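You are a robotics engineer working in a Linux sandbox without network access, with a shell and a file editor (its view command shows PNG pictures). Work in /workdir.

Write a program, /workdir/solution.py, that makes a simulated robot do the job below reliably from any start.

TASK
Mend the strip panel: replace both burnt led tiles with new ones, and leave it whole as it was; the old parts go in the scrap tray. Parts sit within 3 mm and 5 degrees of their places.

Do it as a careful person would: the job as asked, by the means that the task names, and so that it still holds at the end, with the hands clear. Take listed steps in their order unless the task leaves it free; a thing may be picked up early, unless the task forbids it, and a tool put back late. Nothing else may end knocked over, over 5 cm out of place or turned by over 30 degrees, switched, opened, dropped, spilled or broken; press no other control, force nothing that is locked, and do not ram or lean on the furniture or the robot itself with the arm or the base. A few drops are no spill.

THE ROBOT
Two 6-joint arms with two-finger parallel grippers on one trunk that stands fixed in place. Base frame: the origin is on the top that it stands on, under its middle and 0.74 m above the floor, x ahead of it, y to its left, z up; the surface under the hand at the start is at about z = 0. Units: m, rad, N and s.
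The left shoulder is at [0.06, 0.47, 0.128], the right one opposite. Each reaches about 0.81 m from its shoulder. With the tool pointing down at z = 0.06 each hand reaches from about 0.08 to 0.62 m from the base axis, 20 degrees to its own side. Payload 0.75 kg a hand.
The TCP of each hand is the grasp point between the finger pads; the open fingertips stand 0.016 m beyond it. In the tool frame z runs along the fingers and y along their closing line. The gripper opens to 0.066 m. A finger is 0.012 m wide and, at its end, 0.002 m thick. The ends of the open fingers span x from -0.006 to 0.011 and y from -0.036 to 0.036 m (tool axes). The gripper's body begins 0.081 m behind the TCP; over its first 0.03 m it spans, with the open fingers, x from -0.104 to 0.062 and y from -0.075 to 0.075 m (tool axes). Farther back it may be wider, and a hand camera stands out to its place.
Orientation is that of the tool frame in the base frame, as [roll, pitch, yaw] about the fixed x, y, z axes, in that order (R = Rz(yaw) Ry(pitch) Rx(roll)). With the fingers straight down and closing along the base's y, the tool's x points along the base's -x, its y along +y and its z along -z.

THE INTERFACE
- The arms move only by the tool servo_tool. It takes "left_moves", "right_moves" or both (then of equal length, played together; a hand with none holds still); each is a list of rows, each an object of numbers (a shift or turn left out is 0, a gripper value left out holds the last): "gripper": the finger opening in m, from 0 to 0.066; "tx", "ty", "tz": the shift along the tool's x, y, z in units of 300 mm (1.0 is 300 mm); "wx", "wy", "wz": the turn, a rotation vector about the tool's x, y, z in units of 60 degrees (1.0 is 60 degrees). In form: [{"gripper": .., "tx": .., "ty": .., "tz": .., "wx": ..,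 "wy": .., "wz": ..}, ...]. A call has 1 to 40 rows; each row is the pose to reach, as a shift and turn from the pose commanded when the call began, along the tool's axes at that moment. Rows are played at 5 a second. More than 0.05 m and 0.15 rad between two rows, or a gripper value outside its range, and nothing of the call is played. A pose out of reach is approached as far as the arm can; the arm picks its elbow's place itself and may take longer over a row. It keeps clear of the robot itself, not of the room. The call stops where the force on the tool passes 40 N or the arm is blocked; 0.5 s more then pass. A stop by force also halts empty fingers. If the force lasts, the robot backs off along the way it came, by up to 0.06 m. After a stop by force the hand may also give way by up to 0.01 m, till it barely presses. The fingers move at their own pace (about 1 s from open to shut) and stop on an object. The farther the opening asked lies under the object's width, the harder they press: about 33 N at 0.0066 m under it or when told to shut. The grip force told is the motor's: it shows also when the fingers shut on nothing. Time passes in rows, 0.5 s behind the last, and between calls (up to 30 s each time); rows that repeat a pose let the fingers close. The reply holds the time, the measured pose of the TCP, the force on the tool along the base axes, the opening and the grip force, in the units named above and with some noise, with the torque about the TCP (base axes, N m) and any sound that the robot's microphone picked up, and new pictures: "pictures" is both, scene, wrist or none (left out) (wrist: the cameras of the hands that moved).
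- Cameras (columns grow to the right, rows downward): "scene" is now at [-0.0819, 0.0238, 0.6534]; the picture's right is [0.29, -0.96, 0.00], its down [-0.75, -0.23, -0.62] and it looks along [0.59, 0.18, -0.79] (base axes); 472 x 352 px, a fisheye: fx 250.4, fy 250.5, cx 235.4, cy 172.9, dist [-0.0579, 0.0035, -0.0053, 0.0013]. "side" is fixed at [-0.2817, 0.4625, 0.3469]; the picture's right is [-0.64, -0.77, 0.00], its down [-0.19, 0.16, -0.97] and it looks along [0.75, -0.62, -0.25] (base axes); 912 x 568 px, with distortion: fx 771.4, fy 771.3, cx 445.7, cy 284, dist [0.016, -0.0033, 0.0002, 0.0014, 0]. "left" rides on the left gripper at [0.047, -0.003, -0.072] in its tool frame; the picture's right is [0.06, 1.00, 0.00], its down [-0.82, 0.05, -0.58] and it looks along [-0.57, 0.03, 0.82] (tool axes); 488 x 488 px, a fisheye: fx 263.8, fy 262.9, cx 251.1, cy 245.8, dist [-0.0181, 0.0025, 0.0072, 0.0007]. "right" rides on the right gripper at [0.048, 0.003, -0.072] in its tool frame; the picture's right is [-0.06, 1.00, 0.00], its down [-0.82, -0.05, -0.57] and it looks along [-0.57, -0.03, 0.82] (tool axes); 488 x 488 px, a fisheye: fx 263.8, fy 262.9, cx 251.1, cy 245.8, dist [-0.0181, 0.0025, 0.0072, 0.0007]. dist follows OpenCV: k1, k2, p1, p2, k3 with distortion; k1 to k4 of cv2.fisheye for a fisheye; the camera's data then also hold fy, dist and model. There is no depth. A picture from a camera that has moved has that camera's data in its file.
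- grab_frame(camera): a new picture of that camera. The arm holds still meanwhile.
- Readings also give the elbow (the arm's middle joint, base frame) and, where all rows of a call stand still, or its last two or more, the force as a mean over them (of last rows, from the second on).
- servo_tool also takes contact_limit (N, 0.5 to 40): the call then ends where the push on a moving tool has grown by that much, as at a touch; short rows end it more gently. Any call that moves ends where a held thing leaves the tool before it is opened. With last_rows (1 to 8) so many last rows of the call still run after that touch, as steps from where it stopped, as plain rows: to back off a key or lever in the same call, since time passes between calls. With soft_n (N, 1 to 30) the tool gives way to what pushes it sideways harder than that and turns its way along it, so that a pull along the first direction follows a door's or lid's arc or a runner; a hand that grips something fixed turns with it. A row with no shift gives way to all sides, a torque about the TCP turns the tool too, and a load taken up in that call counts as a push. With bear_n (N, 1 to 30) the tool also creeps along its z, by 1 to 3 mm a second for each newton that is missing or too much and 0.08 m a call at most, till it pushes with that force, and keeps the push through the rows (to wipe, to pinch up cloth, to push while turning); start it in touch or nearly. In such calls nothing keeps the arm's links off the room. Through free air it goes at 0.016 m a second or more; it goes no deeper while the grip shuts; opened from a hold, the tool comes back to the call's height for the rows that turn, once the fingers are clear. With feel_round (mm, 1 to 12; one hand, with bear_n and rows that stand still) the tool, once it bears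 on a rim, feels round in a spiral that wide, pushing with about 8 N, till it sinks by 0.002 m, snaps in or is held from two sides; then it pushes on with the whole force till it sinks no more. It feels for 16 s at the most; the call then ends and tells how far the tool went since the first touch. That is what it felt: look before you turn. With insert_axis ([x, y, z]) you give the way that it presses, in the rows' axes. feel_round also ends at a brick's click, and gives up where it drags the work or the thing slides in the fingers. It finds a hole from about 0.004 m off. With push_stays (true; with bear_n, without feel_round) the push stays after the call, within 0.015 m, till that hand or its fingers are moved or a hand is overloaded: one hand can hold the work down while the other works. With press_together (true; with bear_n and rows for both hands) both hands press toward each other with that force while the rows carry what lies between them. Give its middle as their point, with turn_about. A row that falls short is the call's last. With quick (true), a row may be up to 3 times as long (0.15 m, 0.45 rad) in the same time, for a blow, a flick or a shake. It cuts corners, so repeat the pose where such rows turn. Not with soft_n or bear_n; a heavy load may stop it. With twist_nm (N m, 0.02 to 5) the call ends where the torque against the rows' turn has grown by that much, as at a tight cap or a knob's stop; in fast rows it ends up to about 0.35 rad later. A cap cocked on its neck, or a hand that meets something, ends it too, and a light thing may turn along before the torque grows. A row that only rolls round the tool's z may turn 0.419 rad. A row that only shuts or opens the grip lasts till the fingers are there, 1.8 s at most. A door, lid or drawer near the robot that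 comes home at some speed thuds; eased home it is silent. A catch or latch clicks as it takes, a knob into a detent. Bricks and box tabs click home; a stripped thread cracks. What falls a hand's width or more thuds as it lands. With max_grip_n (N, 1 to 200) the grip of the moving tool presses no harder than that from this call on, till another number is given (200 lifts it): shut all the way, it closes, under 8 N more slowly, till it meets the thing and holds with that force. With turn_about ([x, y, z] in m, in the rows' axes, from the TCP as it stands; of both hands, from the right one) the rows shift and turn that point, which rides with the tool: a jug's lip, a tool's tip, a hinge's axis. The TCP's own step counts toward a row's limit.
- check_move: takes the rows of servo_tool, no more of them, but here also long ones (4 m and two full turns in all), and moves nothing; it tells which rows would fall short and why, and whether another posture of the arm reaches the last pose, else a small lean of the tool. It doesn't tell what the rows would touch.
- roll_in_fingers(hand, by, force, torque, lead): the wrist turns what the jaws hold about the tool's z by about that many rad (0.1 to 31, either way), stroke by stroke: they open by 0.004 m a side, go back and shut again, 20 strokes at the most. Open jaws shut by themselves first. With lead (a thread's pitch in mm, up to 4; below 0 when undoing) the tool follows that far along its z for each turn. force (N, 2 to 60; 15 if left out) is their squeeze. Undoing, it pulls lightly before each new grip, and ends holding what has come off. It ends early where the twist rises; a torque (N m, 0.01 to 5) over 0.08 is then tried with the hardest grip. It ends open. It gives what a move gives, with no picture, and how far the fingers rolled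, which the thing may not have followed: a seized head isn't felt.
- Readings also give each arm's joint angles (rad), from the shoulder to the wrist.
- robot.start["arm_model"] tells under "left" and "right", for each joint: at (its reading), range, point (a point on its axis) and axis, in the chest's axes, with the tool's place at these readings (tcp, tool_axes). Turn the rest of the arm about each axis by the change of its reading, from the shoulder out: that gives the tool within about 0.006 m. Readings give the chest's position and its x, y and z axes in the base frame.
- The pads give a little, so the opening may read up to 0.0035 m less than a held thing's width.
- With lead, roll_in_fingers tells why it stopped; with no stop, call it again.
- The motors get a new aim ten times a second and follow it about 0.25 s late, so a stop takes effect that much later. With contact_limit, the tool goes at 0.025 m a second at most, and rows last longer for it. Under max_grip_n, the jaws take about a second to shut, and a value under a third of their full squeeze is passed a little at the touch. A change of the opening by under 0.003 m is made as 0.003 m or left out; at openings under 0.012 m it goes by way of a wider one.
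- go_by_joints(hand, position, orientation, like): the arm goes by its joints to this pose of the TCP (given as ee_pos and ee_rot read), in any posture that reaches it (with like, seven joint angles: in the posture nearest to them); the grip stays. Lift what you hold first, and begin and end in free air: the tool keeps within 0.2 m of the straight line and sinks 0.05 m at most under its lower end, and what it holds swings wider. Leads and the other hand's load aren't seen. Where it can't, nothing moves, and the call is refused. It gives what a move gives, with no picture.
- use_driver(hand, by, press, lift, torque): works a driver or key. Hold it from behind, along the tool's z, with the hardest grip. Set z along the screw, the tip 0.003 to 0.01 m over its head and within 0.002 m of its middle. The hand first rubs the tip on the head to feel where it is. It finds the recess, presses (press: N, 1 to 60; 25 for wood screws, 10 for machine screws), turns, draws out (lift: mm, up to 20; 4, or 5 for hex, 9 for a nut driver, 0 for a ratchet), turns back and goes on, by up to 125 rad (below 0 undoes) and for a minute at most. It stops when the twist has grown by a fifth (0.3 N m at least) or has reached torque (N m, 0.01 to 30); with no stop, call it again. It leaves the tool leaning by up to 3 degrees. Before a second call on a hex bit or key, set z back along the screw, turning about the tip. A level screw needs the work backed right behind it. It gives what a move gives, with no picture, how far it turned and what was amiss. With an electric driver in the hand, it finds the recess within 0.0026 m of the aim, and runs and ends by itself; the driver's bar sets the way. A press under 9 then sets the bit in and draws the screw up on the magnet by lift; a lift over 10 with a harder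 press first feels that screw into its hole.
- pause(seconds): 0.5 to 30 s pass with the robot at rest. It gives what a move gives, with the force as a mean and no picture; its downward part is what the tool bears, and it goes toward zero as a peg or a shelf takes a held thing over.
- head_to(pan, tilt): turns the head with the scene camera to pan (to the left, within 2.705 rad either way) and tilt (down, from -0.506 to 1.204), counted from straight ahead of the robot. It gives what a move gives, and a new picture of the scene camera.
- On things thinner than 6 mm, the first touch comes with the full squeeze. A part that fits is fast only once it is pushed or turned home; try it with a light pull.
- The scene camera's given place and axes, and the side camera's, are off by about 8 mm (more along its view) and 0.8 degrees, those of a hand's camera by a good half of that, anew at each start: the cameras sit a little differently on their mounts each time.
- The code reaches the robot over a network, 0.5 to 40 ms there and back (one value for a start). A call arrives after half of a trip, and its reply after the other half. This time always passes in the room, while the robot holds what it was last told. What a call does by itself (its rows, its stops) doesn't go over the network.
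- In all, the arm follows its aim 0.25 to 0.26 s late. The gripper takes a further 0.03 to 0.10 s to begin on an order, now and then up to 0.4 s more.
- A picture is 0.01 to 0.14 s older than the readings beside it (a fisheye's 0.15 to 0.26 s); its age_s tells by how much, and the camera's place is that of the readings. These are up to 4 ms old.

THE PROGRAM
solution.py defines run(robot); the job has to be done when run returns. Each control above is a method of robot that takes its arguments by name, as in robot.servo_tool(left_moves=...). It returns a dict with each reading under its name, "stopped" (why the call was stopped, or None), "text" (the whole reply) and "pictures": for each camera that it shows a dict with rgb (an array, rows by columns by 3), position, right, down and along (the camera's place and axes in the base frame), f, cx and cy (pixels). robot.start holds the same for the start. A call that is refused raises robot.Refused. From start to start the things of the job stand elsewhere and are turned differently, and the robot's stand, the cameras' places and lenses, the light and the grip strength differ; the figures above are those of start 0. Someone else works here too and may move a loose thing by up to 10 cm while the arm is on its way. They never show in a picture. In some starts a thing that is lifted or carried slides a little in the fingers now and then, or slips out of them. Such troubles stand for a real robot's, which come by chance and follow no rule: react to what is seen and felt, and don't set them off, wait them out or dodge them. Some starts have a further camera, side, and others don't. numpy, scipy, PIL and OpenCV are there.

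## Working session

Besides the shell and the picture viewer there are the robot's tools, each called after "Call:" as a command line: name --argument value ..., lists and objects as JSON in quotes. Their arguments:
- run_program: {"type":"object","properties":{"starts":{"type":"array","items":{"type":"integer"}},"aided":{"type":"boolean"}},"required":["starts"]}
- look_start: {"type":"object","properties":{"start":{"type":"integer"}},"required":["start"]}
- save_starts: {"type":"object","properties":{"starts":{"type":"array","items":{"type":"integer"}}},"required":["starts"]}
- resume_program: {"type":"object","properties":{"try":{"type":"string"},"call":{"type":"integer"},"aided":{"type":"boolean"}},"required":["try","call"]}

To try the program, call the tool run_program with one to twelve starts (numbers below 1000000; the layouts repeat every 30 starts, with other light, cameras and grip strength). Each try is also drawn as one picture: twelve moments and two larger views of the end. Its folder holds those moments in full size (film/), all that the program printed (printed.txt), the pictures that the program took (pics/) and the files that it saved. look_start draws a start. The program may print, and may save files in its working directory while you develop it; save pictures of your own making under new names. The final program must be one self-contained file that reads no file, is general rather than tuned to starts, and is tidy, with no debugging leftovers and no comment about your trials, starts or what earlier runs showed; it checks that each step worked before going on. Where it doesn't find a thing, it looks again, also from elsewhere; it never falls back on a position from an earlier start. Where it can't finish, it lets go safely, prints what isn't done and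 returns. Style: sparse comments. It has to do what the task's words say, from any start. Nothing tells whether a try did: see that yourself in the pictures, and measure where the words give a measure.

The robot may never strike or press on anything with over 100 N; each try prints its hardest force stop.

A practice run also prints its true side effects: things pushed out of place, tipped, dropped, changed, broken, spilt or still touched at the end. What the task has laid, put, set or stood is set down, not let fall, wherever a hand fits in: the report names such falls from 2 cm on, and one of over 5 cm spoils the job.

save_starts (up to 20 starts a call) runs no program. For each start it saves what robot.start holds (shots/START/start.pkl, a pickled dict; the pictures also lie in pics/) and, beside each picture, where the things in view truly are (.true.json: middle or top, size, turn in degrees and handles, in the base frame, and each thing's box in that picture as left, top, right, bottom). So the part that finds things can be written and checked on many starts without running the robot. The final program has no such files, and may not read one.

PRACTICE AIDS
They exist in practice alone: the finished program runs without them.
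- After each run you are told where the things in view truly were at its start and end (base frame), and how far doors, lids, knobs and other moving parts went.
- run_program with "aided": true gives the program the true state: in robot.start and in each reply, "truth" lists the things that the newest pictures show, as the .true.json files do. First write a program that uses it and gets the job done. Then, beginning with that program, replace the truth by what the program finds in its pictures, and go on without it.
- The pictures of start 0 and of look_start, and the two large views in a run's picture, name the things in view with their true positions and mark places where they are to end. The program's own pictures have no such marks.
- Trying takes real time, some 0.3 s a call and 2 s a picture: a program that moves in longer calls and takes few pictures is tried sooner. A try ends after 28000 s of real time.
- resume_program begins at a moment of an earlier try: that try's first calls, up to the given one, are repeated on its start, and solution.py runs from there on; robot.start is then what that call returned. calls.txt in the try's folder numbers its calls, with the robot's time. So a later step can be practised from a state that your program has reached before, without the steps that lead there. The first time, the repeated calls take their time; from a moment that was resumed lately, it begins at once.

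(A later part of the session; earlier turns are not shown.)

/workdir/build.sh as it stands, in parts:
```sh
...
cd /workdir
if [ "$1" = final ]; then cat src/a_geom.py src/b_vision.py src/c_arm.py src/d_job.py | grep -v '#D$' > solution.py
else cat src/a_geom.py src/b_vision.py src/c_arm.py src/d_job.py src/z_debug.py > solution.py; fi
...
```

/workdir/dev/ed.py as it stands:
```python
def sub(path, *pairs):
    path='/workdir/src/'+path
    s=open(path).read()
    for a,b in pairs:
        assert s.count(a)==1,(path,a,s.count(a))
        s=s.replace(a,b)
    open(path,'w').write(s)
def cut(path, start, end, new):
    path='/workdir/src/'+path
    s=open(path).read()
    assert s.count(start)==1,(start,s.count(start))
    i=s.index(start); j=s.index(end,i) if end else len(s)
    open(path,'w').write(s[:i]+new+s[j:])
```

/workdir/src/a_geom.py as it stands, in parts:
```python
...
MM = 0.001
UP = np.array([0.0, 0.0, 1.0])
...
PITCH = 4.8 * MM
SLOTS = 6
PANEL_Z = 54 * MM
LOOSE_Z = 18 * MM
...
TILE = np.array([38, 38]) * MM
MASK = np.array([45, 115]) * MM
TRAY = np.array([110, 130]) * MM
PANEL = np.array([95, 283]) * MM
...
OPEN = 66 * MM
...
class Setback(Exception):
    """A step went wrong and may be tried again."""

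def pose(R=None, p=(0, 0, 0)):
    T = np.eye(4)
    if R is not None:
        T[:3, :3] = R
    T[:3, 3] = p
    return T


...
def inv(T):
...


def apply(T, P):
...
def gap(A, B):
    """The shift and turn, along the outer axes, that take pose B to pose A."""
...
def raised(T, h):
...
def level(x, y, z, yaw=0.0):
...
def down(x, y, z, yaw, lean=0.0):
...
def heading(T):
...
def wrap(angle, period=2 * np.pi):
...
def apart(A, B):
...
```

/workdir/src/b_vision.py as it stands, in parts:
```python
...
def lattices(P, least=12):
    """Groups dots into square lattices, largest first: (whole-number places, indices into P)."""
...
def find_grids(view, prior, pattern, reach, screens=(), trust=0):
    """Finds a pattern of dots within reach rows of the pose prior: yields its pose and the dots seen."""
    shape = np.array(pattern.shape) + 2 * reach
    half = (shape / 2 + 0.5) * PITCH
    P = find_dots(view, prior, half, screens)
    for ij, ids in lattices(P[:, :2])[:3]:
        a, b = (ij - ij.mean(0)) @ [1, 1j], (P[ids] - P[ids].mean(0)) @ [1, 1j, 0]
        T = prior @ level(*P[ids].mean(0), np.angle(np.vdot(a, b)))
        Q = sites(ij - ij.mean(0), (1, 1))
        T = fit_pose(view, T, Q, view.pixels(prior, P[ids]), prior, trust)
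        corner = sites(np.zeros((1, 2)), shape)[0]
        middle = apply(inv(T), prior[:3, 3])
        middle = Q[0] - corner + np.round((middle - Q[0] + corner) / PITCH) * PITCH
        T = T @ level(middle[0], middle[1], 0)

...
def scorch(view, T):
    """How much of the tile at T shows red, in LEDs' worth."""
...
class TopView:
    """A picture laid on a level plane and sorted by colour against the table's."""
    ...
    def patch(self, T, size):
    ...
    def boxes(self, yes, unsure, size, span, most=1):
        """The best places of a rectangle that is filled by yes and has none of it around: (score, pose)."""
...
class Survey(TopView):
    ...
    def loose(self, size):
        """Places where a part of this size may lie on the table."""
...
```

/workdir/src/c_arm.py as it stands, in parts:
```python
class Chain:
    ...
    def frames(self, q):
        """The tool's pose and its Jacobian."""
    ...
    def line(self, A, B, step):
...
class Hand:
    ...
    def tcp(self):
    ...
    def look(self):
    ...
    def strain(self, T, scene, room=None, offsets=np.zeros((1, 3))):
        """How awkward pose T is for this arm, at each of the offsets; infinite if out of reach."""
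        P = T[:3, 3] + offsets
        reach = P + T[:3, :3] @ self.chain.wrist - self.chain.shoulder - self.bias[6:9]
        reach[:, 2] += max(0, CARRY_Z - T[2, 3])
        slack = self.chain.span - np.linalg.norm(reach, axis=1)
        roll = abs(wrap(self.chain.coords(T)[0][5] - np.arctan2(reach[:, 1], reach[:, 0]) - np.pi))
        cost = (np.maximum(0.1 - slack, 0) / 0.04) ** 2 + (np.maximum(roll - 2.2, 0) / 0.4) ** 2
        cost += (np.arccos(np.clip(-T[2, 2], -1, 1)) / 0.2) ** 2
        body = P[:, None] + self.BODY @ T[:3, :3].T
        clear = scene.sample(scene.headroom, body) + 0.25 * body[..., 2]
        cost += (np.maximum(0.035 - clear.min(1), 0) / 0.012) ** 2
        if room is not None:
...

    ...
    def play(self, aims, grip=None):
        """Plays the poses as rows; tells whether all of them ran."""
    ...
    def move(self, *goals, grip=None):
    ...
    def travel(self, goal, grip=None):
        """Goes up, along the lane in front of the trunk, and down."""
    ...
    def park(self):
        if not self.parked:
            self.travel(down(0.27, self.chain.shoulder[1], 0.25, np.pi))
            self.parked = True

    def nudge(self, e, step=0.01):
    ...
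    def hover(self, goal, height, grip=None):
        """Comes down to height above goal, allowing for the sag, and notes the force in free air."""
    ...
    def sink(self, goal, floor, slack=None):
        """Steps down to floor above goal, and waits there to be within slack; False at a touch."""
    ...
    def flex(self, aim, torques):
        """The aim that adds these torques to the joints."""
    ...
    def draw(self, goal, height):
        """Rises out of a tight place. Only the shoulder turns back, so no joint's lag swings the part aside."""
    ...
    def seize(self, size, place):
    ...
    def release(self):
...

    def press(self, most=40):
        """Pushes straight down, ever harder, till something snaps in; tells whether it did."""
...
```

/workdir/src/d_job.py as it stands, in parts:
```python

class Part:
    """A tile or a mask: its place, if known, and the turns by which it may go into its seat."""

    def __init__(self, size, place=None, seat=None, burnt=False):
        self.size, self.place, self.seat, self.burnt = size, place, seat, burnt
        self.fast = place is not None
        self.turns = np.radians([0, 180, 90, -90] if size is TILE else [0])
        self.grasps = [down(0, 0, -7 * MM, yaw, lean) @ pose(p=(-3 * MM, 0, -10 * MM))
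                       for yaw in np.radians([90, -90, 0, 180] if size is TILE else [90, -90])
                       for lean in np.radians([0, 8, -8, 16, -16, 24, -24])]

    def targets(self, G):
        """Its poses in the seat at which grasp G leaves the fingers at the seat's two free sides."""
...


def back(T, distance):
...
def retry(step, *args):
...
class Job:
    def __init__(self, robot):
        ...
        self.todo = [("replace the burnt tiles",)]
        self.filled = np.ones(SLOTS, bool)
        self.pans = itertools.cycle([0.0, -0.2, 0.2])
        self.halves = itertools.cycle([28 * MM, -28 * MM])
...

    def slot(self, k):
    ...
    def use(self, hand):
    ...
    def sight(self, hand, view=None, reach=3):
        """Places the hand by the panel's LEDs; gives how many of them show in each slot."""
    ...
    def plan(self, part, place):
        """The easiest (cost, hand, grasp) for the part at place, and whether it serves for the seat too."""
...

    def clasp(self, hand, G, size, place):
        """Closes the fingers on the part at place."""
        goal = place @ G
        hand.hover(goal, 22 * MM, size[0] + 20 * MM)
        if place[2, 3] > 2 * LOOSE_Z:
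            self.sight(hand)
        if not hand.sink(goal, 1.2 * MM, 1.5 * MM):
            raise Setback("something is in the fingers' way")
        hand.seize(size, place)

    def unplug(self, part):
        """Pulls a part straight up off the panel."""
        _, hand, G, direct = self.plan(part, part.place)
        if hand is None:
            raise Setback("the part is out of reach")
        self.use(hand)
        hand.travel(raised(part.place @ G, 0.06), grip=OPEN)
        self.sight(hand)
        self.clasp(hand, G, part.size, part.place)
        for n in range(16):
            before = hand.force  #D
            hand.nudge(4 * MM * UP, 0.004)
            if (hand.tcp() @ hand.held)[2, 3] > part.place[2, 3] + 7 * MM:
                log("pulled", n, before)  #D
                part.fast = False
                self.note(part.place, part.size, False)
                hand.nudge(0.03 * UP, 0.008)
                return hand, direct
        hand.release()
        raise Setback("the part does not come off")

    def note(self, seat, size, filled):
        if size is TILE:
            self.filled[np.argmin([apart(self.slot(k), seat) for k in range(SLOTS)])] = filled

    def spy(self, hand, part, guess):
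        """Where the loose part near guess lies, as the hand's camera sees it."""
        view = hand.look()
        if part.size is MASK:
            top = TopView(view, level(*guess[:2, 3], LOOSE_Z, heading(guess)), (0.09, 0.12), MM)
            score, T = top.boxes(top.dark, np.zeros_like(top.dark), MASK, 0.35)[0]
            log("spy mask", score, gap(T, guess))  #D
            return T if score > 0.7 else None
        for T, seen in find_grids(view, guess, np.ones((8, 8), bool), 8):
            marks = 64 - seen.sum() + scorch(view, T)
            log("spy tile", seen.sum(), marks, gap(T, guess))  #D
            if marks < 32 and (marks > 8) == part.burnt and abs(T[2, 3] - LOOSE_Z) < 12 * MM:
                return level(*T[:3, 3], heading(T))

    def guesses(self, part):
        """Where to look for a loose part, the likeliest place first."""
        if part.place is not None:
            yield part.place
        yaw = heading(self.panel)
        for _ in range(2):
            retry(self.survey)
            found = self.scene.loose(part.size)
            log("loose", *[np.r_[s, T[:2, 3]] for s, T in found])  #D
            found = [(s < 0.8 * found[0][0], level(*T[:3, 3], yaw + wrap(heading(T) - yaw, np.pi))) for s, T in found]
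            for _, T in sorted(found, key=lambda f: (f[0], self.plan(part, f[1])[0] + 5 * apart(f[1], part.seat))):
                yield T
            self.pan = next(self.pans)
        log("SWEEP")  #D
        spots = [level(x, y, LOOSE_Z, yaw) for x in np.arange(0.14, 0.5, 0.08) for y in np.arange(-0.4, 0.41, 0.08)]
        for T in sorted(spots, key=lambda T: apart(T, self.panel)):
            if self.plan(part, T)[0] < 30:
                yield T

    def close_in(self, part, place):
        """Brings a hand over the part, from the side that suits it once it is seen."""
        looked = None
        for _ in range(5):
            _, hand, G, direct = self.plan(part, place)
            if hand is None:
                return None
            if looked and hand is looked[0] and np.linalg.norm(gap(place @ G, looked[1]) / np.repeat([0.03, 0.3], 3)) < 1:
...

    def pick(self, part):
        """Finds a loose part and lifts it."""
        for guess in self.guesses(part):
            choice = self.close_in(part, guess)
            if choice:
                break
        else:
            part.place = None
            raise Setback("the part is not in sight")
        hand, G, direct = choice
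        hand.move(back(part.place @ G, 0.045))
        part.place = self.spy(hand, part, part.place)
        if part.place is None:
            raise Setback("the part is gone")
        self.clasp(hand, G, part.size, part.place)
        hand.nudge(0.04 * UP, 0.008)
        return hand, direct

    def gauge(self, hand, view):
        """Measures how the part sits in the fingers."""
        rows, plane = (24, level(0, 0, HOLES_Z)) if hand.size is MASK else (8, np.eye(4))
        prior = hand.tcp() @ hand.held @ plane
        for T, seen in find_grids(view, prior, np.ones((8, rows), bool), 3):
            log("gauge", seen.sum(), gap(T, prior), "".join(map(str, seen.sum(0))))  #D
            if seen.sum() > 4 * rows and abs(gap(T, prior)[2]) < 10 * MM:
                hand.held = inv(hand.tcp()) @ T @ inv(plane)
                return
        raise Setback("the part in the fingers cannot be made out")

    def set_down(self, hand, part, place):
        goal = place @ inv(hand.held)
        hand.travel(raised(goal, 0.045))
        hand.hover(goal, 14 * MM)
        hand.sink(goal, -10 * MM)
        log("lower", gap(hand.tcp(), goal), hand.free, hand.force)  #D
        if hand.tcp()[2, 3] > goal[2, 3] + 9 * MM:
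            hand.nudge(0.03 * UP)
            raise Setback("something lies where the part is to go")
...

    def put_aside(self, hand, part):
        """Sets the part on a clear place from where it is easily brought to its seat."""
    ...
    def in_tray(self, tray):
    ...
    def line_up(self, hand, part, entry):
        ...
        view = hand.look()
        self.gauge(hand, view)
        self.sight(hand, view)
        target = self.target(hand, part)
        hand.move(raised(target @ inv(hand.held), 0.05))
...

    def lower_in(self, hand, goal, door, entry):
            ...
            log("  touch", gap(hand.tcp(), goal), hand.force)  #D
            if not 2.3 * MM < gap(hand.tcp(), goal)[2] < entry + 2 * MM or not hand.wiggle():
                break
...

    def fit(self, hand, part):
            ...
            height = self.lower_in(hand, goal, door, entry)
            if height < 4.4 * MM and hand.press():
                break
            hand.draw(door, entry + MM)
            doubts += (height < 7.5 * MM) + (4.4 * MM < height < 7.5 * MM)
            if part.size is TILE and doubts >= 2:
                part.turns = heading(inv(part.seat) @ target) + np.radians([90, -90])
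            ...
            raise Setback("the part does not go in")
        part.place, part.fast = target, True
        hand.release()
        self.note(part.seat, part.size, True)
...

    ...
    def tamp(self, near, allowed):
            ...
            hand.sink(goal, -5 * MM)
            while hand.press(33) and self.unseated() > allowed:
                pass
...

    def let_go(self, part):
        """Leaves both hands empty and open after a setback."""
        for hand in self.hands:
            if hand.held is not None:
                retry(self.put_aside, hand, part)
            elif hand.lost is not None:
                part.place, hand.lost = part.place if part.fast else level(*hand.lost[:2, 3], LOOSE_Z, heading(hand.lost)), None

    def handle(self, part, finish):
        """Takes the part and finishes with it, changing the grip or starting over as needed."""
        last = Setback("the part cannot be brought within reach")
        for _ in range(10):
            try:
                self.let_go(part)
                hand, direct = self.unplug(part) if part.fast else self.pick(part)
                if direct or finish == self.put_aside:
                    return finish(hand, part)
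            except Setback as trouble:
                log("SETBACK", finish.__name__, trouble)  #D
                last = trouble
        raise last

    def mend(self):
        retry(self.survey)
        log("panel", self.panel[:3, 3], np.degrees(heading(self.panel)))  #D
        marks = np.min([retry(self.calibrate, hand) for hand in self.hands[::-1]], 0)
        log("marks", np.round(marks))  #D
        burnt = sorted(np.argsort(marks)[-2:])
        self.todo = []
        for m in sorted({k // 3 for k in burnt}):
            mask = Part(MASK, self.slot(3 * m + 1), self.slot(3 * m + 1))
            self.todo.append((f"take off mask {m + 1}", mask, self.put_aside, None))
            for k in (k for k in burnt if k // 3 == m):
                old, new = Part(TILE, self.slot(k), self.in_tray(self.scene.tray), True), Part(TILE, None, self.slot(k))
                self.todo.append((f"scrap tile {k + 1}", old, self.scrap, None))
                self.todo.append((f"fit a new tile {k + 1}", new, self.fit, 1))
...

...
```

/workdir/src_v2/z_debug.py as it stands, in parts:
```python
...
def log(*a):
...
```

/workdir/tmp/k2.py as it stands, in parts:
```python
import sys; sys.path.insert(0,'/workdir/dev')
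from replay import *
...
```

View /workdir/tmp/a.png

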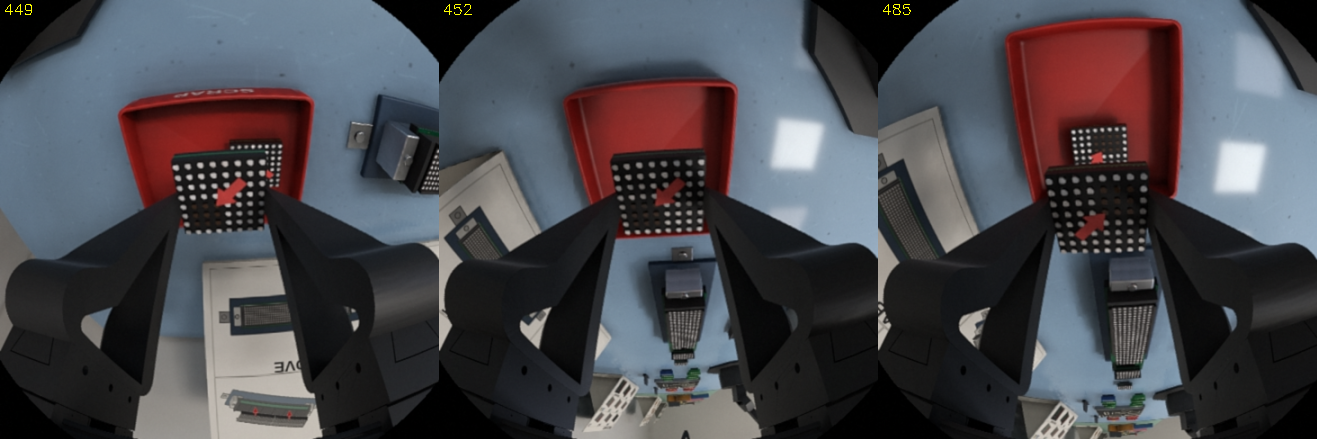

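```bash
cd /workdir && python3 - <<'E'
import sys; sys.path.insert(0,'/workdir/dev')
from ed import *
sub('b_vision.py',('''    for ij, ids in lattices(P[:, :2])[:3]:
''','''    for ij, ids in [found for found in lattices(P[:, :2]) if len(found[1]) < 1.15 * pattern.size][:3]:
'''))
sub('c_arm.py',
('down(0.27, self.chain.shoulder[1], 0.25, np.pi)','down(0.35, self.chain.shoulder[1], 0.28, np.pi)'),
('''        cost += (np.arccos(np.clip(-T[2, 2], -1, 1)) / 0.2) ** 2
''','''        cost += (np.arccos(np.clip(-T[2, 2], -1, 1)) / 0.2) ** 2
        # Near its foot the arm folds its elbow back, out of sight.
        cost += (np.maximum(0.26 - np.hypot(*reach.T[:2]), 0) / 0.025) ** 2
'''))
cut('c_arm.py','    def press(self',None,'''    def press(self, goal, most):
        """Pushes straight down, ever harder, but gently while short of goal; tells whether something snapped in."""
        rest, before = self.aim, self.undone
        for push in np.arange(6, 60, 4):
            ran = self.play([self.flex(rest, -push * self.chain.frames(self.q)[1][2])])
            height = gap(self.tcp(), goal)[2]
            log("  press", push, height * 1e3, self.force)  #D
            if self.undone < before or not ran or self.force[2] > (most if height < 3.3 * MM else 21):
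                break
        self.play(self.chain.line(self.aim, rest, 0.008) + [rest])
        return self.undone < before
''')
cut('d_job.py','class Part','    def targets','''class Part:
    """A tile or a mask: its home on the panel, the seat it is to go to and the turns by which it may go in."""

    def __init__(self, size, home, fast, burnt=False):
        self.size, self.home, self.seat, self.fast, self.burnt = size, home, home, fast, burnt
        self.place = None
        self.turns = np.radians([0, 180, 90, -90] if size is TILE else [0])
        self.grasps = [down(0, 0, -7 * MM, yaw, lean) @ pose(p=(-3 * MM, 0, -10 * MM))
                       for yaw in np.radians([90, -90, 0, 180] if size is TILE else [90, -90])
                       for lean in np.radians([0, 8, -8, 16, -16, 24, -24])]

''')
cut('d_job.py','    def clasp','    def note','''    def clasp(self, hand, G, size, place):
        """Closes the fingers on the part at place."""
        if not hand.sink(place @ G, 1.2 * MM, 1.5 * MM):
            hand.nudge(0.04 * UP, 0.008)
            raise Setback("something is in the fingers' way")
        hand.seize(size, place)

    def unplug(self, part):
        """Pulls a part straight up off the panel."""
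        _, hand, G, direct = self.plan(part, part.home)
        if hand is None:
            raise Setback("the part is out of reach")
        self.use(hand)
        hand.travel(raised(part.home @ G, 0.06), grip=OPEN)
        self.sight(hand)
        hand.hover(part.home @ G, 22 * MM, part.size[0] + 20 * MM)
        self.sight(hand)
        self.clasp(hand, G, part.size, part.home)
        before = hand.undone
        for _ in range(16):
            log("  pull", gap(hand.tcp() @ hand.held, part.home), hand.force)  #D
            hand.nudge(4 * MM * UP, 0.004)
            if hand.undone > before:
                part.fast = False
            if gap(hand.tcp() @ hand.held, part.home)[2] > 7 * MM:
                break
        if part.fast:
            hand.release()
            raise Setback("the part does not come off")
        self.note(part.home, part.size, False)
        hand.nudge(0.03 * UP, 0.008)
        return hand, direct

''')
cut('d_job.py','    def spy','    def close_in','''    def spy(self, hand, part, guess):
        """Where the loose part near guess lies, as the hand's camera sees it."""
        view = hand.look()
        if part.size is MASK:
            top = TopView(view, level(*guess[:2, 3], LOOSE_Z, heading(guess)), (0.09, 0.12), MM)
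            score, T = top.boxes(top.dark, top.patch(self.panel, PANEL), MASK, 0.6)[0]
            log("spy mask", score, gap(T, guess))  #D
            return T if score > 0.65 else None
        found = []
        for T, seen in find_grids(view, guess, np.ones((8, 8), bool), 8):
            marks = 64 - seen.sum() + scorch(view, T)
            log("spy tile", seen.sum(), marks, gap(T, guess))  #D
            x, y, z = apply(inv(self.panel), T[:3, 3])
            built_in = abs(x) < 15 * MM and abs(y) < 24 * PITCH and z < 5 * MM
            binned = any(apart(self.scene.tray @ old, T) < 0.02 for old in self.binned)
            if marks < 32 and (marks > 8) == part.burnt and not built_in and not binned and 0 < T[2, 3] < PANEL_Z + 0.03:
                found.append(level(*T[:3, 3], heading(T)))
        return min(found, key=lambda T: apart(T, guess), default=None)

    def guesses(self, part):
        """Where to look for a loose part: what the head sees, and at last all over the table."""
        yaw = heading(self.panel)
        for _ in range(2):
            retry(self.survey)
            found = self.scene.loose(part.size)
            log("loose", *[np.r_[s, T[:2, 3]] for s, T in found])  #D
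            found = [(s < 0.8 * found[0][0], level(*T[:3, 3], yaw + wrap(heading(T) - yaw, np.pi))) for s, T in found]
            for _, T in sorted(found, key=lambda f: (f[0], self.plan(part, f[1])[0] + 5 * apart(f[1], part.seat))):
                yield T
            self.pan = next(self.pans)
        log("SWEEP")  #D
        spots = [self.landing(x, y, yaw) for x in np.arange(0.14, 0.5, 0.08) for y in np.arange(-0.4, 0.41, 0.08)]
        for T in sorted(spots, key=lambda T: apart(T, self.panel)):
            if self.plan(part, T)[0] < 30:
                yield T

    def landing(self, x, y, yaw):
        """About where a part would lie that fell at x, y."""
        on_panel = (abs(apply(inv(self.panel), [x, y, 0])[:2]) < PANEL / 2).all()
        return level(x, y, PANEL_Z if on_panel else LOOSE_Z, yaw)

''')
cut('d_job.py','    def pick','    def gauge','''    def pick(self, part):
        """Finds a loose part and lifts it; gives None for a burnt one that is in the tray already."""
        last, part.place = part.place, None
        choice = last is not None and self.close_in(part, last)
        if not choice and last is not None and apart(last, part.home) < 0.05:
            return self.unplug(part)
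        choice = choice or next(filter(None, (self.close_in(part, guess) for guess in self.guesses(part))), None)
        if not choice:
            raise Lost("a part is nowhere in sight")
        if part.burnt and self.bin(part.place):
            return None
        hand, G, direct = choice
        hand.move(back(part.place @ G, 0.045))
        place = self.spy(hand, part, part.place)
        if place is None:
            part.place = None
            raise Setback("the part is gone")
        part.place = place
        hand.hover(place @ G, 22 * MM, part.size[0] + 20 * MM)
        self.clasp(hand, G, part.size, place)
        hand.nudge(0.04 * UP, 0.008)
        return hand, direct

''')
sub('d_job.py',('''            if seen.sum() > 4 * rows and abs(gap(T, prior)[2]) < 10 * MM:
                hand.held = inv(hand.tcp()) @ T @ inv(plane)
                return
        raise Setback("the part in the fingers cannot be made out")
''','''            if seen.sum() > 4 * rows and abs(gap(T, prior)[2]) < 18 * MM:
                hand.held = inv(hand.tcp()) @ T @ inv(plane)
                return True
        return False
'''),
('''"""Measures how the part sits in the fingers."""''','''"""Measures how the part sits in the fingers; tells whether it could be made out."""'''),
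('''        self.gauge(hand, view)
        self.sight(hand, view)
''','''        if not self.gauge(hand, view):
            raise Setback("the part in the fingers cannot be made out")
        self.sight(hand, view)
'''),
('''        goal = place @ inv(hand.held)
        hand.travel(raised(goal, 0.045))
        hand.hover(goal, 14 * MM)
        hand.sink(goal, -10 * MM)
        log("lower", gap(hand.tcp(), goal), hand.free, hand.force)  #D
        if hand.tcp()[2, 3] > goal[2, 3] + 9 * MM:
''','''        hand.travel(raised(place @ inv(hand.held), 0.045))
        doubt = 0 if self.gauge(hand, hand.look()) else 8 * MM
        goal = place @ inv(hand.held)
        hand.hover(goal, 14 * MM + doubt)
        hand.sink(goal, 0)
        hand.sink(goal, -10 * MM)
        log("lower", gap(hand.tcp(), goal), hand.free, hand.force)  #D
        if gap(hand.tcp(), goal)[2] > 7 * MM + doubt:
'''),
('''        part.place = self.spy(hand, part, part.place)
        if part.place is None or (abs(apply(inv(self.scene.tray), part.place[:3, 3])[:2]) > TRAY / 2 - 15 * MM).any():
            raise Setback("the burnt tile is not in the tray")
''','''        place = self.spy(hand, part, part.place)
        if place is None or not self.bin(place):
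            raise Setback("the burnt tile is not in the tray")

    def bin(self, place):
        """Tells whether the tile at place is in the tray, and if so notes it."""
        X = inv(self.scene.tray) @ place
        inside = (abs(X[:2, 3]) < TRAY / 2 - 12 * MM).all()
        if inside:
            self.binned.append(X)
        return inside
'''),
('''        self.filled = np.ones(SLOTS, bool)
''','''        self.filled, self.binned = np.ones(SLOTS, bool), []
'''),
('if not 2.3 * MM < gap','if not 2.8 * MM < gap'),
('''            if height < 4.4 * MM and hand.press():
                break
            hand.draw(door, entry + MM)
            doubts += (height < 7.5 * MM) + (4.4 * MM < height < 7.5 * MM)
''','''            if height < 4.9 * MM and hand.press(goal, 40):
                break
            hand.draw(door, entry + MM)
            doubts += 1 if height < 4.9 * MM else 2 if height < 7.3 * MM else 0
'''),
('''        part.place, part.fast = target, True
''','''        part.fast = True
'''),
('while hand.press(33) and','while hand.press(hand.tcp(), 33) and'))
cut('d_job.py','    def let_go','    def mend','''    def let_go(self, part):
        """Leaves both hands empty after a setback."""
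        for hand in self.hands:
            if hand.held is not None:
                self.put_aside(hand, part)
            elif hand.lost is not None:
                part.place, hand.lost = self.landing(*hand.lost[:2, 3], heading(hand.lost)), None

    def handle(self, part, finish):
        """Takes the part and finishes with it, changing the grip or starting over as needed."""
        last = Setback("the part cannot be brought within reach")
        for _ in range(12):
            try:
                self.let_go(part)
                taken = self.unplug(part) if part.fast else self.pick(part)
                if taken is None:
                    return
                hand, direct = taken
                if direct or finish == self.put_aside:
                    return finish(hand, part)
            except Lost:
                raise
            except Setback as trouble:
                log("SETBACK", finish.__name__, trouble)  #D
                last = trouble
        raise last

''')
sub('d_job.py',
('Part(MASK, self.slot(3 * m + 1), self.slot(3 * m + 1))','Part(MASK, self.slot(3 * m + 1), fast=True)'),
('''                old, new = Part(TILE, self.slot(k), self.in_tray(self.scene.tray), True), Part(TILE, None, self.slot(k))
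''','''                old, new = Part(TILE, self.slot(k), fast=True, burnt=True), Part(TILE, self.slot(k), fast=False)
                old.seat = self.in_tray(self.scene.tray)
'''))
sub('a_geom.py',('''def pose(''','''class Lost(Setback):
    """A part cannot be found anywhere."""


def pose('''))
E
grep -n "def fit" -A32 src/d_job.py | sed -n 18,33p; ./build.sh
```

```text
371-                part.turns = heading(inv(part.seat) @ target) + np.radians([90, -90])
372-                raise Setback("the plug is crosswise to its socket")
373-        else:
374-            raise Setback("the part does not go in")
375-        part.fast = True
376-        hand.release()
377-        self.note(part.seat, part.size, True)
378-        self.sight(hand)
379-
380-    def unseated(self):
381-        return sum(hand.undone for hand in self.hands)
382-
383-    def tamp(self, near, allowed):
384-        """Presses the slots with shut fingers till no more than allowed parts have popped without a snap."""
385-        for k in sorted(range(SLOTS), key=lambda k: apart(self.slot(k), near)):
386-            if self.unseated() <= allowed:
1193 solution.py
```

```bash
cd /workdir && wc -l src/*.py && cat src/d_job.py
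```

```text
   92 src/a_geom.py
  270 src/b_vision.py
  295 src/c_arm.py
  476 src/d_job.py
   60 src/z_debug.py
 1193 total

class Part:
    """A tile or a mask: its home on the panel, the seat it is to go to and the turns by which it may go in."""

    def __init__(self, size, home, fast, burnt=False):
        self.size, self.home, self.seat, self.fast, self.burnt = size, home, home, fast, burnt
        self.place = None
        self.turns = np.radians([0, 180, 90, -90] if size is TILE else [0])
        self.grasps = [down(0, 0, -7 * MM, yaw, lean) @ pose(p=(-3 * MM, 0, -10 * MM))
                       for yaw in np.radians([90, -90, 0, 180] if size is TILE else [90, -90])
                       for lean in np.radians([0, 8, -8, 16, -16, 24, -24])]

    def targets(self, G):
        """Its poses in the seat at which grasp G leaves the fingers at the seat's two free sides."""
        return [self.seat @ level(0, 0, 0, a) for a in self.turns if abs((turn(a * UP) @ G[:3, 1])[0]) > 0.9]


def back(T, distance):
    return T @ pose(p=(0, 0, -distance))


def retry(step, *args):
    for left in (3, 2, 1, 0):
        try:
            return step(*args)
        except Setback as trouble:
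            log("SETBACK", step.__name__, trouble)  #D
            if not left:
                raise


class Job:
    def __init__(self, robot):
        self.robot = robot
        self.hands = [Hand(robot, side) for side in ("right", "left")]
        self.panel = self.scene = self.part = None
        self.todo = [("replace the burnt tiles",)]
        self.filled, self.binned = np.ones(SLOTS, bool), []
        self.pans = itertools.cycle([0.0, -0.2, 0.2])
        self.halves = itertools.cycle([28 * MM, -28 * MM])
        self.pan, self.half = next(self.pans), next(self.halves)

    def slot(self, k):
        return self.panel @ level(0, (k - 2.5) * 8 * PITCH, 0)

    def use(self, hand):
        for other in self.hands:
            if other is not hand:
                other.park()

    def survey(self):
        self.use(None)
        scene = Survey(View(self.robot.head_to(pan=self.pan, tilt=1.05)["pictures"]["scene"]), self.panel)
        if scene.panel is None or scene.tray is None:
            self.pan = next(self.pans)
            raise Setback("the panel or the scrap tray is not in sight")
        self.scene, self.panel = scene, scene.panel

    def sight(self, hand, view=None, reach=3):
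        """Places the hand by the panel's LEDs; gives how many of them show in each slot."""
        view = view or hand.look()
        pattern = np.tile(np.repeat(self.filled, 8), (8, 1))
        found = [(T, seen) for T, seen in find_grids(view, self.panel, pattern, reach, hand.screens(), 60 * bool(hand.fixes))
                 if not hand.fixes or abs(gap(T, self.panel)[2:] / [0.006, 0.05, 0.05, 0.05]).max() < 1]
        if not found:
            raise Setback("the panel's LEDs are not in sight")
        T, seen = max(found, key=lambda f: f[1].sum())
        log("sight", hand.side, gap(T, self.panel), seen.reshape(8, SLOTS, 8).sum((0, 2)))  #D
        view.T = self.panel @ inv(T) @ view.T
        hand.learn(view.T, seen.sum() > 100)
        return seen.reshape(8, SLOTS, 8).sum((0, 2))

    def overlook(self, hand, height):
        """A pose from which the hand's camera sees the whole panel."""
        end = np.sign(hand.chain.shoulder[1])
        poses = [self.panel @ down(0, end * 0.07, height, end * np.pi / 2, lean) for lean in np.radians([0, -8, -16])]
        return min(poses, key=lambda T: hand.strain(T, self.scene)[0])

    def calibrate(self, hand):
        """Learns the hand's offsets; gives how burnt each slot looks."""
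        self.use(hand)
        views = [View(self.robot.start["pictures"][hand.side]), hand.look()]
        hand.travel(self.overlook(hand, 0.12), grip=OPEN)
        view = hand.look()
        told = hand.mount  #D
        if not hand.fixes:
            hand.mount = find_mount([view] + views, hand.mount)
        log("mount", gap(hand.mount, told))  #D
        view.T = hand.tcp() @ hand.mount
        lit = [self.sight(hand, view, 10)]
        hand.move(self.overlook(hand, 0.06))
        view = hand.look()
        lit.append(self.sight(hand, view))
        log("bias", np.round(np.degrees(hand.bias[:6]), 1), np.round(hand.bias[6:9] * 1e3))  #D
        return 64 - np.max(lit, 0) + [scorch(view, self.slot(k)) for k in range(SLOTS)]

    def ease(self, hand, part, G):
        """The (cost, target) of bringing the part to its seat with grasp G."""
        options = [(np.inf, None)]
        for T in part.targets(G):
            blind = part.size is MASK and (T @ G)[:3, 0] @ (self.panel - T)[:3, 3] > 0
            options.append((hand.strain(T @ G, self.scene)[0] + 2 * blind, T))
        return min(options, key=lambda option: option[0])

    def plan(self, part, place):
        """The easiest (cost, hand, grasp) for the part at place, and whether it serves for the seat too."""
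        on_table = place[2, 3] < 2 * LOOSE_Z
        room = self.scene.room((place, part.size + 30 * MM)) if on_table else None
        alone = through = (np.inf, None, None)
        for hand in self.hands:
            for G in part.grasps:
                if on_table or abs((place @ G)[:3, 1] @ self.panel[:3, 0]) > 0.7:
                    cost = hand.strain(place @ G, self.scene, room)[0]
                    alone = min(alone, (cost, hand, G), key=lambda option: option[0])
                    through = min(through, (cost + self.ease(hand, part, G)[0], hand, G), key=lambda option: option[0])
        log("plan", through[0], alone[0], through[1] and through[1].side, alone[1] and alone[1].side)  #D
        return (*through, True) if through[0] < alone[0] + 8 else (alone[0] + 8, *alone[1:], False)

    def clasp(self, hand, G, size, place):
        """Closes the fingers on the part at place."""
        if not hand.sink(place @ G, 1.2 * MM, 1.5 * MM):
            hand.nudge(0.04 * UP, 0.008)
            raise Setback("something is in the fingers' way")
        hand.seize(size, place)

    def unplug(self, part):
        """Pulls a part straight up off the panel."""
        _, hand, G, direct = self.plan(part, part.home)
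        if hand is None:
            raise Setback("the part is out of reach")
        self.use(hand)
        hand.travel(raised(part.home @ G, 0.06), grip=OPEN)
        self.sight(hand)
        hand.hover(part.home @ G, 22 * MM, part.size[0] + 20 * MM)
        self.sight(hand)
        self.clasp(hand, G, part.size, part.home)
        before = hand.undone
        for _ in range(16):
            log("  pull", gap(hand.tcp() @ hand.held, part.home), hand.force)  #D
            hand.nudge(4 * MM * UP, 0.004)
            if hand.undone > before:
                part.fast = False
            if gap(hand.tcp() @ hand.held, part.home)[2] > 7 * MM:
                break
        if part.fast:
            hand.release()
            raise Setback("the part does not come off")
        self.note(part.home, part.size, False)
        hand.nudge(0.03 * UP, 0.008)
        return hand, direct

    def note(self, seat, size, filled):
        if size is TILE:
            self.filled[np.argmin([apart(self.slot(k), seat) for k in range(SLOTS)])] = filled

    def spy(self, hand, part, guess):
        """Where the loose part near guess lies, as the hand's camera sees it."""
        view = hand.look()
        if part.size is MASK:
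            top = TopView(view, level(*guess[:2, 3], LOOSE_Z, heading(guess)), (0.09, 0.12), MM)
            score, T = top.boxes(top.dark, top.patch(self.panel, PANEL), MASK, 0.6)[0]
            log("spy mask", score, gap(T, guess))  #D
            return T if score > 0.65 else None
        found = []
        for T, seen in find_grids(view, guess, np.ones((8, 8), bool), 8):
            marks = 64 - seen.sum() + scorch(view, T)
            log("spy tile", seen.sum(), marks, gap(T, guess))  #D
            x, y, z = apply(inv(self.panel), T[:3, 3])
            built_in = abs(x) < 15 * MM and abs(y) < 24 * PITCH and z < 5 * MM
            binned = any(apart(self.scene.tray @ old, T) < 0.02 for old in self.binned)
            if marks < 32 and (marks > 8) == part.burnt and not built_in and not binned and 0 < T[2, 3] < PANEL_Z + 0.03:
                found.append(level(*T[:3, 3], heading(T)))
        return min(found, key=lambda T: apart(T, guess), default=None)

    def guesses(self, part):
        """Where to look for a loose part: what the head sees, and at last all over the table."""
        yaw = heading(self.panel)
        for _ in range(2):
            retry(self.survey)
            found = self.scene.loose(part.size)
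            log("loose", *[np.r_[s, T[:2, 3]] for s, T in found])  #D
            found = [(s < 0.8 * found[0][0], level(*T[:3, 3], yaw + wrap(heading(T) - yaw, np.pi))) for s, T in found]
            for _, T in sorted(found, key=lambda f: (f[0], self.plan(part, f[1])[0] + 5 * apart(f[1], part.seat))):
                yield T
            self.pan = next(self.pans)
        log("SWEEP")  #D
        spots = [self.landing(x, y, yaw) for x in np.arange(0.14, 0.5, 0.08) for y in np.arange(-0.4, 0.41, 0.08)]
        for T in sorted(spots, key=lambda T: apart(T, self.panel)):
            if self.plan(part, T)[0] < 30:
                yield T

    def landing(self, x, y, yaw):
        """About where a part would lie that fell at x, y."""
        on_panel = (abs(apply(inv(self.panel), [x, y, 0])[:2]) < PANEL / 2).all()
        return level(x, y, PANEL_Z if on_panel else LOOSE_Z, yaw)

    def close_in(self, part, place):
        """Brings a hand over the part, from the side that suits it once it is seen."""
        looked = None
        for _ in range(5):
            _, hand, G, direct = self.plan(part, place)
            if hand is None:
                return None
            if looked and hand is looked[0] and np.linalg.norm(gap(place @ G, looked[1]) / np.repeat([0.03, 0.3], 3)) < 1:
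                break
            self.use(hand)
            looked = hand, place @ G
            hand.travel(back(place @ G, 0.08), grip=OPEN)
            place = self.spy(hand, part, place)
            if place is None:
                return None
        part.place = place
        return hand, G, direct

    def pick(self, part):
        """Finds a loose part and lifts it; gives None for a burnt one that is in the tray already."""
        last, part.place = part.place, None
        choice = last is not None and self.close_in(part, last)
        if not choice and last is not None and apart(last, part.home) < 0.05:
            return self.unplug(part)
        choice = choice or next(filter(None, (self.close_in(part, guess) for guess in self.guesses(part))), None)
        if not choice:
            raise Lost("a part is nowhere in sight")
        if part.burnt and self.bin(part.place):
            return None
        hand, G, direct = choice
        hand.move(back(part.place @ G, 0.045))
        place = self.spy(hand, part, part.place)
        if place is None:
            part.place = None
            raise Setback("the part is gone")
        part.place = place
        hand.hover(place @ G, 22 * MM, part.size[0] + 20 * MM)
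        self.clasp(hand, G, part.size, place)
        hand.nudge(0.04 * UP, 0.008)
        return hand, direct

    def gauge(self, hand, view):
        """Measures how the part sits in the fingers; tells whether it could be made out."""
        rows, plane = (24, level(0, 0, HOLES_Z)) if hand.size is MASK else (8, np.eye(4))
        prior = hand.tcp() @ hand.held @ plane
        for T, seen in find_grids(view, prior, np.ones((8, rows), bool), 3):
            log("gauge", seen.sum(), gap(T, prior), "".join(map(str, seen.sum(0))))  #D
            if seen.sum() > 4 * rows and abs(gap(T, prior)[2]) < 18 * MM:
                hand.held = inv(hand.tcp()) @ T @ inv(plane)
                return True
        return False

    def set_down(self, hand, part, place):
        hand.travel(raised(place @ inv(hand.held), 0.045))
        doubt = 0 if self.gauge(hand, hand.look()) else 8 * MM
        goal = place @ inv(hand.held)
        hand.hover(goal, 14 * MM + doubt)
        hand.sink(goal, 0)
        hand.sink(goal, -10 * MM)
        log("lower", gap(hand.tcp(), goal), hand.free, hand.force)  #D
        if gap(hand.tcp(), goal)[2] > 7 * MM + doubt:
            hand.nudge(0.03 * UP)
            raise Setback("something lies where the part is to go")
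        part.place = hand.tcp() @ hand.held
        hand.release()

    def put_aside(self, hand, part):
        """Sets the part on a clear place from where it is easily brought to its seat."""
        xy = np.stack(np.meshgrid(np.arange(0.12, 0.48, 0.01), np.arange(-0.36, 0.3, 0.01)), -1).reshape(-1, 2)
        offsets, room, best = np.c_[xy, np.zeros(len(xy))], self.scene.room(), (np.inf, None)
        takers = sorted(((self.ease(h, part, G)[0], h, G) for h in self.hands for G in part.grasps), key=lambda t: t[0])[:8]
        for yaw in heading(self.panel) + np.arange(8 if part.size is TILE else 1) * np.pi / 4:
            T = level(0, 0, LOOSE_Z, yaw)
            outline = apply(T, [[i * part.size[0] / 2, j * part.size[1] / 2, 0] for i in (-1, 0, 1) for j in np.linspace(-1, 1, 7)])
            clear = self.scene.sample(room, offsets[:, None] + outline).min(1)
            cost = hand.strain(T @ inv(hand.held), self.scene, room, offsets) + (np.maximum(0.045 - clear, 0) / 0.008) ** 2
            cost += np.min([c + h.strain(T @ G, self.scene, room, offsets) for c, h, G in takers], 0)
            cost += 8 * np.linalg.norm(xy - hand.tcp()[:2, 3], axis=1)
            cost[clear < 0.012] = np.inf
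            if cost.min() < best[0]:
                best = (cost.min(), level(*xy[cost.argmin()], LOOSE_Z, yaw))
        if best[1] is None:
            raise Setback("there is no clear place on the table")
        log("spot", best[0], best[1][:3, 3], np.degrees(heading(best[1])))  #D
        self.scene.busy |= self.scene.patch(best[1], part.size)
        self.set_down(hand, part, best[1])

    def find_tray(self, hand, guess):
        top = TopView(hand.look(), level(*guess[:2, 3], TRAY_RIM, heading(self.panel)), (0.2, 0.2), 2 * MM)
        score, tray = top.boxes(top.red, top.black, TRAY, np.pi / 2)[0]
        log("tray", score, tray[:3, 3], np.degrees(heading(tray)))  #D
        if score < 0.2:
            raise Setback("the scrap tray is not in sight")
        return tray

    def in_tray(self, tray):
        return raised(tray @ level(0, self.half, 0), LOOSE_Z + TRAY_FLOOR - tray[2, 3])

    def target(self, hand, part):
        cost, T = self.ease(hand, part, inv(hand.held))
        if cost > 40:
            raise Setback("the seat is out of reach with this grip")
        return T

    def scrap(self, hand, part):
        """Lays the held tile in the scrap tray."""
        part.seat = self.in_tray(self.scene.tray)
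        for _ in range(4):
            hand.travel(raised(self.target(hand, part) @ inv(hand.held), 0.08))
            self.scene.tray, last = self.find_tray(hand, self.scene.tray), part.seat
            part.seat = self.in_tray(self.scene.tray)
            if apart(part.seat, last) < 0.03:
                break
        self.half = next(self.halves)
        self.set_down(hand, part, self.target(hand, part))
        hand.move(raised(hand.tcp(), 0.04))
        self.scene.tray = self.find_tray(hand, self.scene.tray)
        place = self.spy(hand, part, part.place)
        if place is None or not self.bin(place):
            raise Setback("the burnt tile is not in the tray")

    def bin(self, place):
        """Tells whether the tile at place is in the tray, and if so notes it."""
        X = inv(self.scene.tray) @ place
        inside = (abs(X[:2, 3]) < TRAY / 2 - 12 * MM).all()
        if inside:
            self.binned.append(X)
        return inside

    def line_up(self, hand, part, entry):
        """Measures the held part against the panel and brings it over its seat; gives its target."""
        above = raised(self.target(hand, part) @ inv(hand.held), 0.05)
        aside = 0.07 * self.panel[:3, 0] if part.size is MASK else 0.045 * above[:3, 0] * [1, 1, 0]
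        hand.travel(pose(p=-aside) @ above)
        view = hand.look()
        if not self.gauge(hand, view):
            raise Setback("the part in the fingers cannot be made out")
        self.sight(hand, view)
        target = self.target(hand, part)
        hand.move(raised(target @ inv(hand.held), 0.05))
        hand.hover(target @ inv(hand.held), entry + 14 * MM)
        if part.size is TILE:
            self.sight(hand)
        return target

    def lower_in(self, hand, goal, door, entry):
        """Lowers the held part by way of door to goal; gives the height at which it comes to rest."""
        hand.sink(door, entry + 3.5 * MM, 0.75 * MM)
        for _ in range(4):
            if hand.sink(door, entry - 2 * MM) and hand.sink(goal, 1.5 * MM):
                break
            log("  touch", gap(hand.tcp(), goal), hand.force)  #D
            if not 2.8 * MM < gap(hand.tcp(), goal)[2] < entry + 2 * MM or not hand.wiggle():
                break
        log("ENTRY", hand.size is TILE, gap(hand.tcp(), goal), hand.force)  #D
        return gap(hand.tcp(), goal)[2]

    def fit(self, hand, part):
        """Brings the held part into its seat and presses it home."""
        entry = 18.5 * MM if part.size is MASK else 10.5 * MM
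        along = self.panel[:3, 1]
        out = along @ (part.seat - self.panel)[:3, 3]
        play = 0.7 * MM * np.sign(out) * (abs(out) + part.size[1] / 2 > 22 * PITCH)
        doubts = 0
        for offset in np.array([0, 0, 0.5, -0.5]) * MM:
            target = self.line_up(hand, part, entry)
            goal = target @ inv(hand.held)
            door = pose(p=(play + offset) * along) @ goal
            height = self.lower_in(hand, goal, door, entry)
            if height < 4.9 * MM and hand.press(goal, 40):
                break
            hand.draw(door, entry + MM)
            doubts += 1 if height < 4.9 * MM else 2 if height < 7.3 * MM else 0
            if part.size is TILE and doubts >= 2:
                part.turns = heading(inv(part.seat) @ target) + np.radians([90, -90])
                raise Setback("the plug is crosswise to its socket")
        else:
            raise Setback("the part does not go in")
        part.fast = True
        hand.release()
        self.note(part.seat, part.size, True)
        self.sight(hand)

    def unseated(self):
        return sum(hand.undone for hand in self.hands)

    def tamp(self, near, allowed):
        """Presses the slots with shut fingers till no more than allowed parts have popped without a snap."""
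        for k in sorted(range(SLOTS), key=lambda k: apart(self.slot(k), near)):
            if self.unseated() <= allowed:
                return
            goals = [self.slot(k) @ down(0, 0, 0, yaw, lean) @ pose(p=(-3 * MM, 0, -16 * MM))
                     for yaw in np.radians([90, -90]) for lean in np.radians([0, 8, -8, 16, -16])]
            hand, goal = min(itertools.product(self.hands, goals), key=lambda c: c[0].strain(c[1], self.scene)[0])
            self.use(hand)
            hand.travel(raised(goal, 0.05), grip=0)
            hand.hover(goal, 20 * MM)
            hand.sink(goal, -5 * MM)
            while hand.press(hand.tcp(), 33) and self.unseated() > allowed:
                pass
            log("TAMP", k, self.unseated(), gap(hand.tcp(), goal))  #D
            hand.draw(goal, 5 * MM)

    def let_go(self, part):
        """Leaves both hands empty after a setback."""
        for hand in self.hands:
            if hand.held is not None:
                self.put_aside(hand, part)
            elif hand.lost is not None:
                part.place, hand.lost = self.landing(*hand.lost[:2, 3], heading(hand.lost)), None

    def handle(self, part, finish):
        """Takes the part and finishes with it, changing the grip or starting over as needed."""
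        last = Setback("the part cannot be brought within reach")
        for _ in range(12):
            try:
                self.let_go(part)
                taken = self.unplug(part) if part.fast else self.pick(part)
                if taken is None:
                    return
                hand, direct = taken
                if direct or finish == self.put_aside:
                    return finish(hand, part)
            except Lost:
                raise
            except Setback as trouble:
                log("SETBACK", finish.__name__, trouble)  #D
                last = trouble
        raise last

    def mend(self):
        retry(self.survey)
        log("panel", self.panel[:3, 3], np.degrees(heading(self.panel)))  #D
        marks = np.min([retry(self.calibrate, hand) for hand in self.hands[::-1]], 0)
        log("marks", np.round(marks))  #D
        burnt = sorted(np.argsort(marks)[-2:])
        self.todo = []
        for m in sorted({k // 3 for k in burnt}):
            mask = Part(MASK, self.slot(3 * m + 1), fast=True)
            self.todo.append((f"take off mask {m + 1}", mask, self.put_aside, None))
            for k in (k for k in burnt if k // 3 == m):
                old, new = Part(TILE, self.slot(k), fast=True, burnt=True), Part(TILE, self.slot(k), fast=False)
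                old.seat = self.in_tray(self.scene.tray)
                self.todo.append((f"scrap tile {k + 1}", old, self.scrap, None))
                self.todo.append((f"fit a new tile {k + 1}", new, self.fit, 1))
            self.todo.append((f"put back mask {m + 1}", mask, self.fit, 0))
        while self.todo:
            name, self.part, finish, parts_off = self.todo[0]
            log("STEP", name)  #D
            self.handle(self.part, finish)
            self.todo.pop(0)
            if parts_off is not None:
                retry(self.tamp, self.part.seat, parts_off)
            if parts_off == 0:
                retry(self.survey)
        if self.unseated() > 0:
            raise Setback("a part that came loose was not heard to snap in again")
        log("DONE")  #D

    def withdraw(self):
        """Sets down whatever is held and takes the hands away."""
        with contextlib.suppress(Setback):
            self.let_go(self.part)
        for hand in self.hands:
            with contextlib.suppress(Setback):
                if hand.held is not None:
                    hand.free = max(hand.force[2], 2)
                    hand.sink(raised(hand.tcp(), -0.2), 0)
                    hand.release()
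                hand.park()


def run(robot):
    job = Job(robot)
    try:
        job.mend()
    except Setback as trouble:
        print(f"Stopped: {trouble}. Not done:", ", ".join(step[0] for step in job.todo) or "seat all parts")
        log("GAVE UP", trouble)  #D
        job.withdraw()
```

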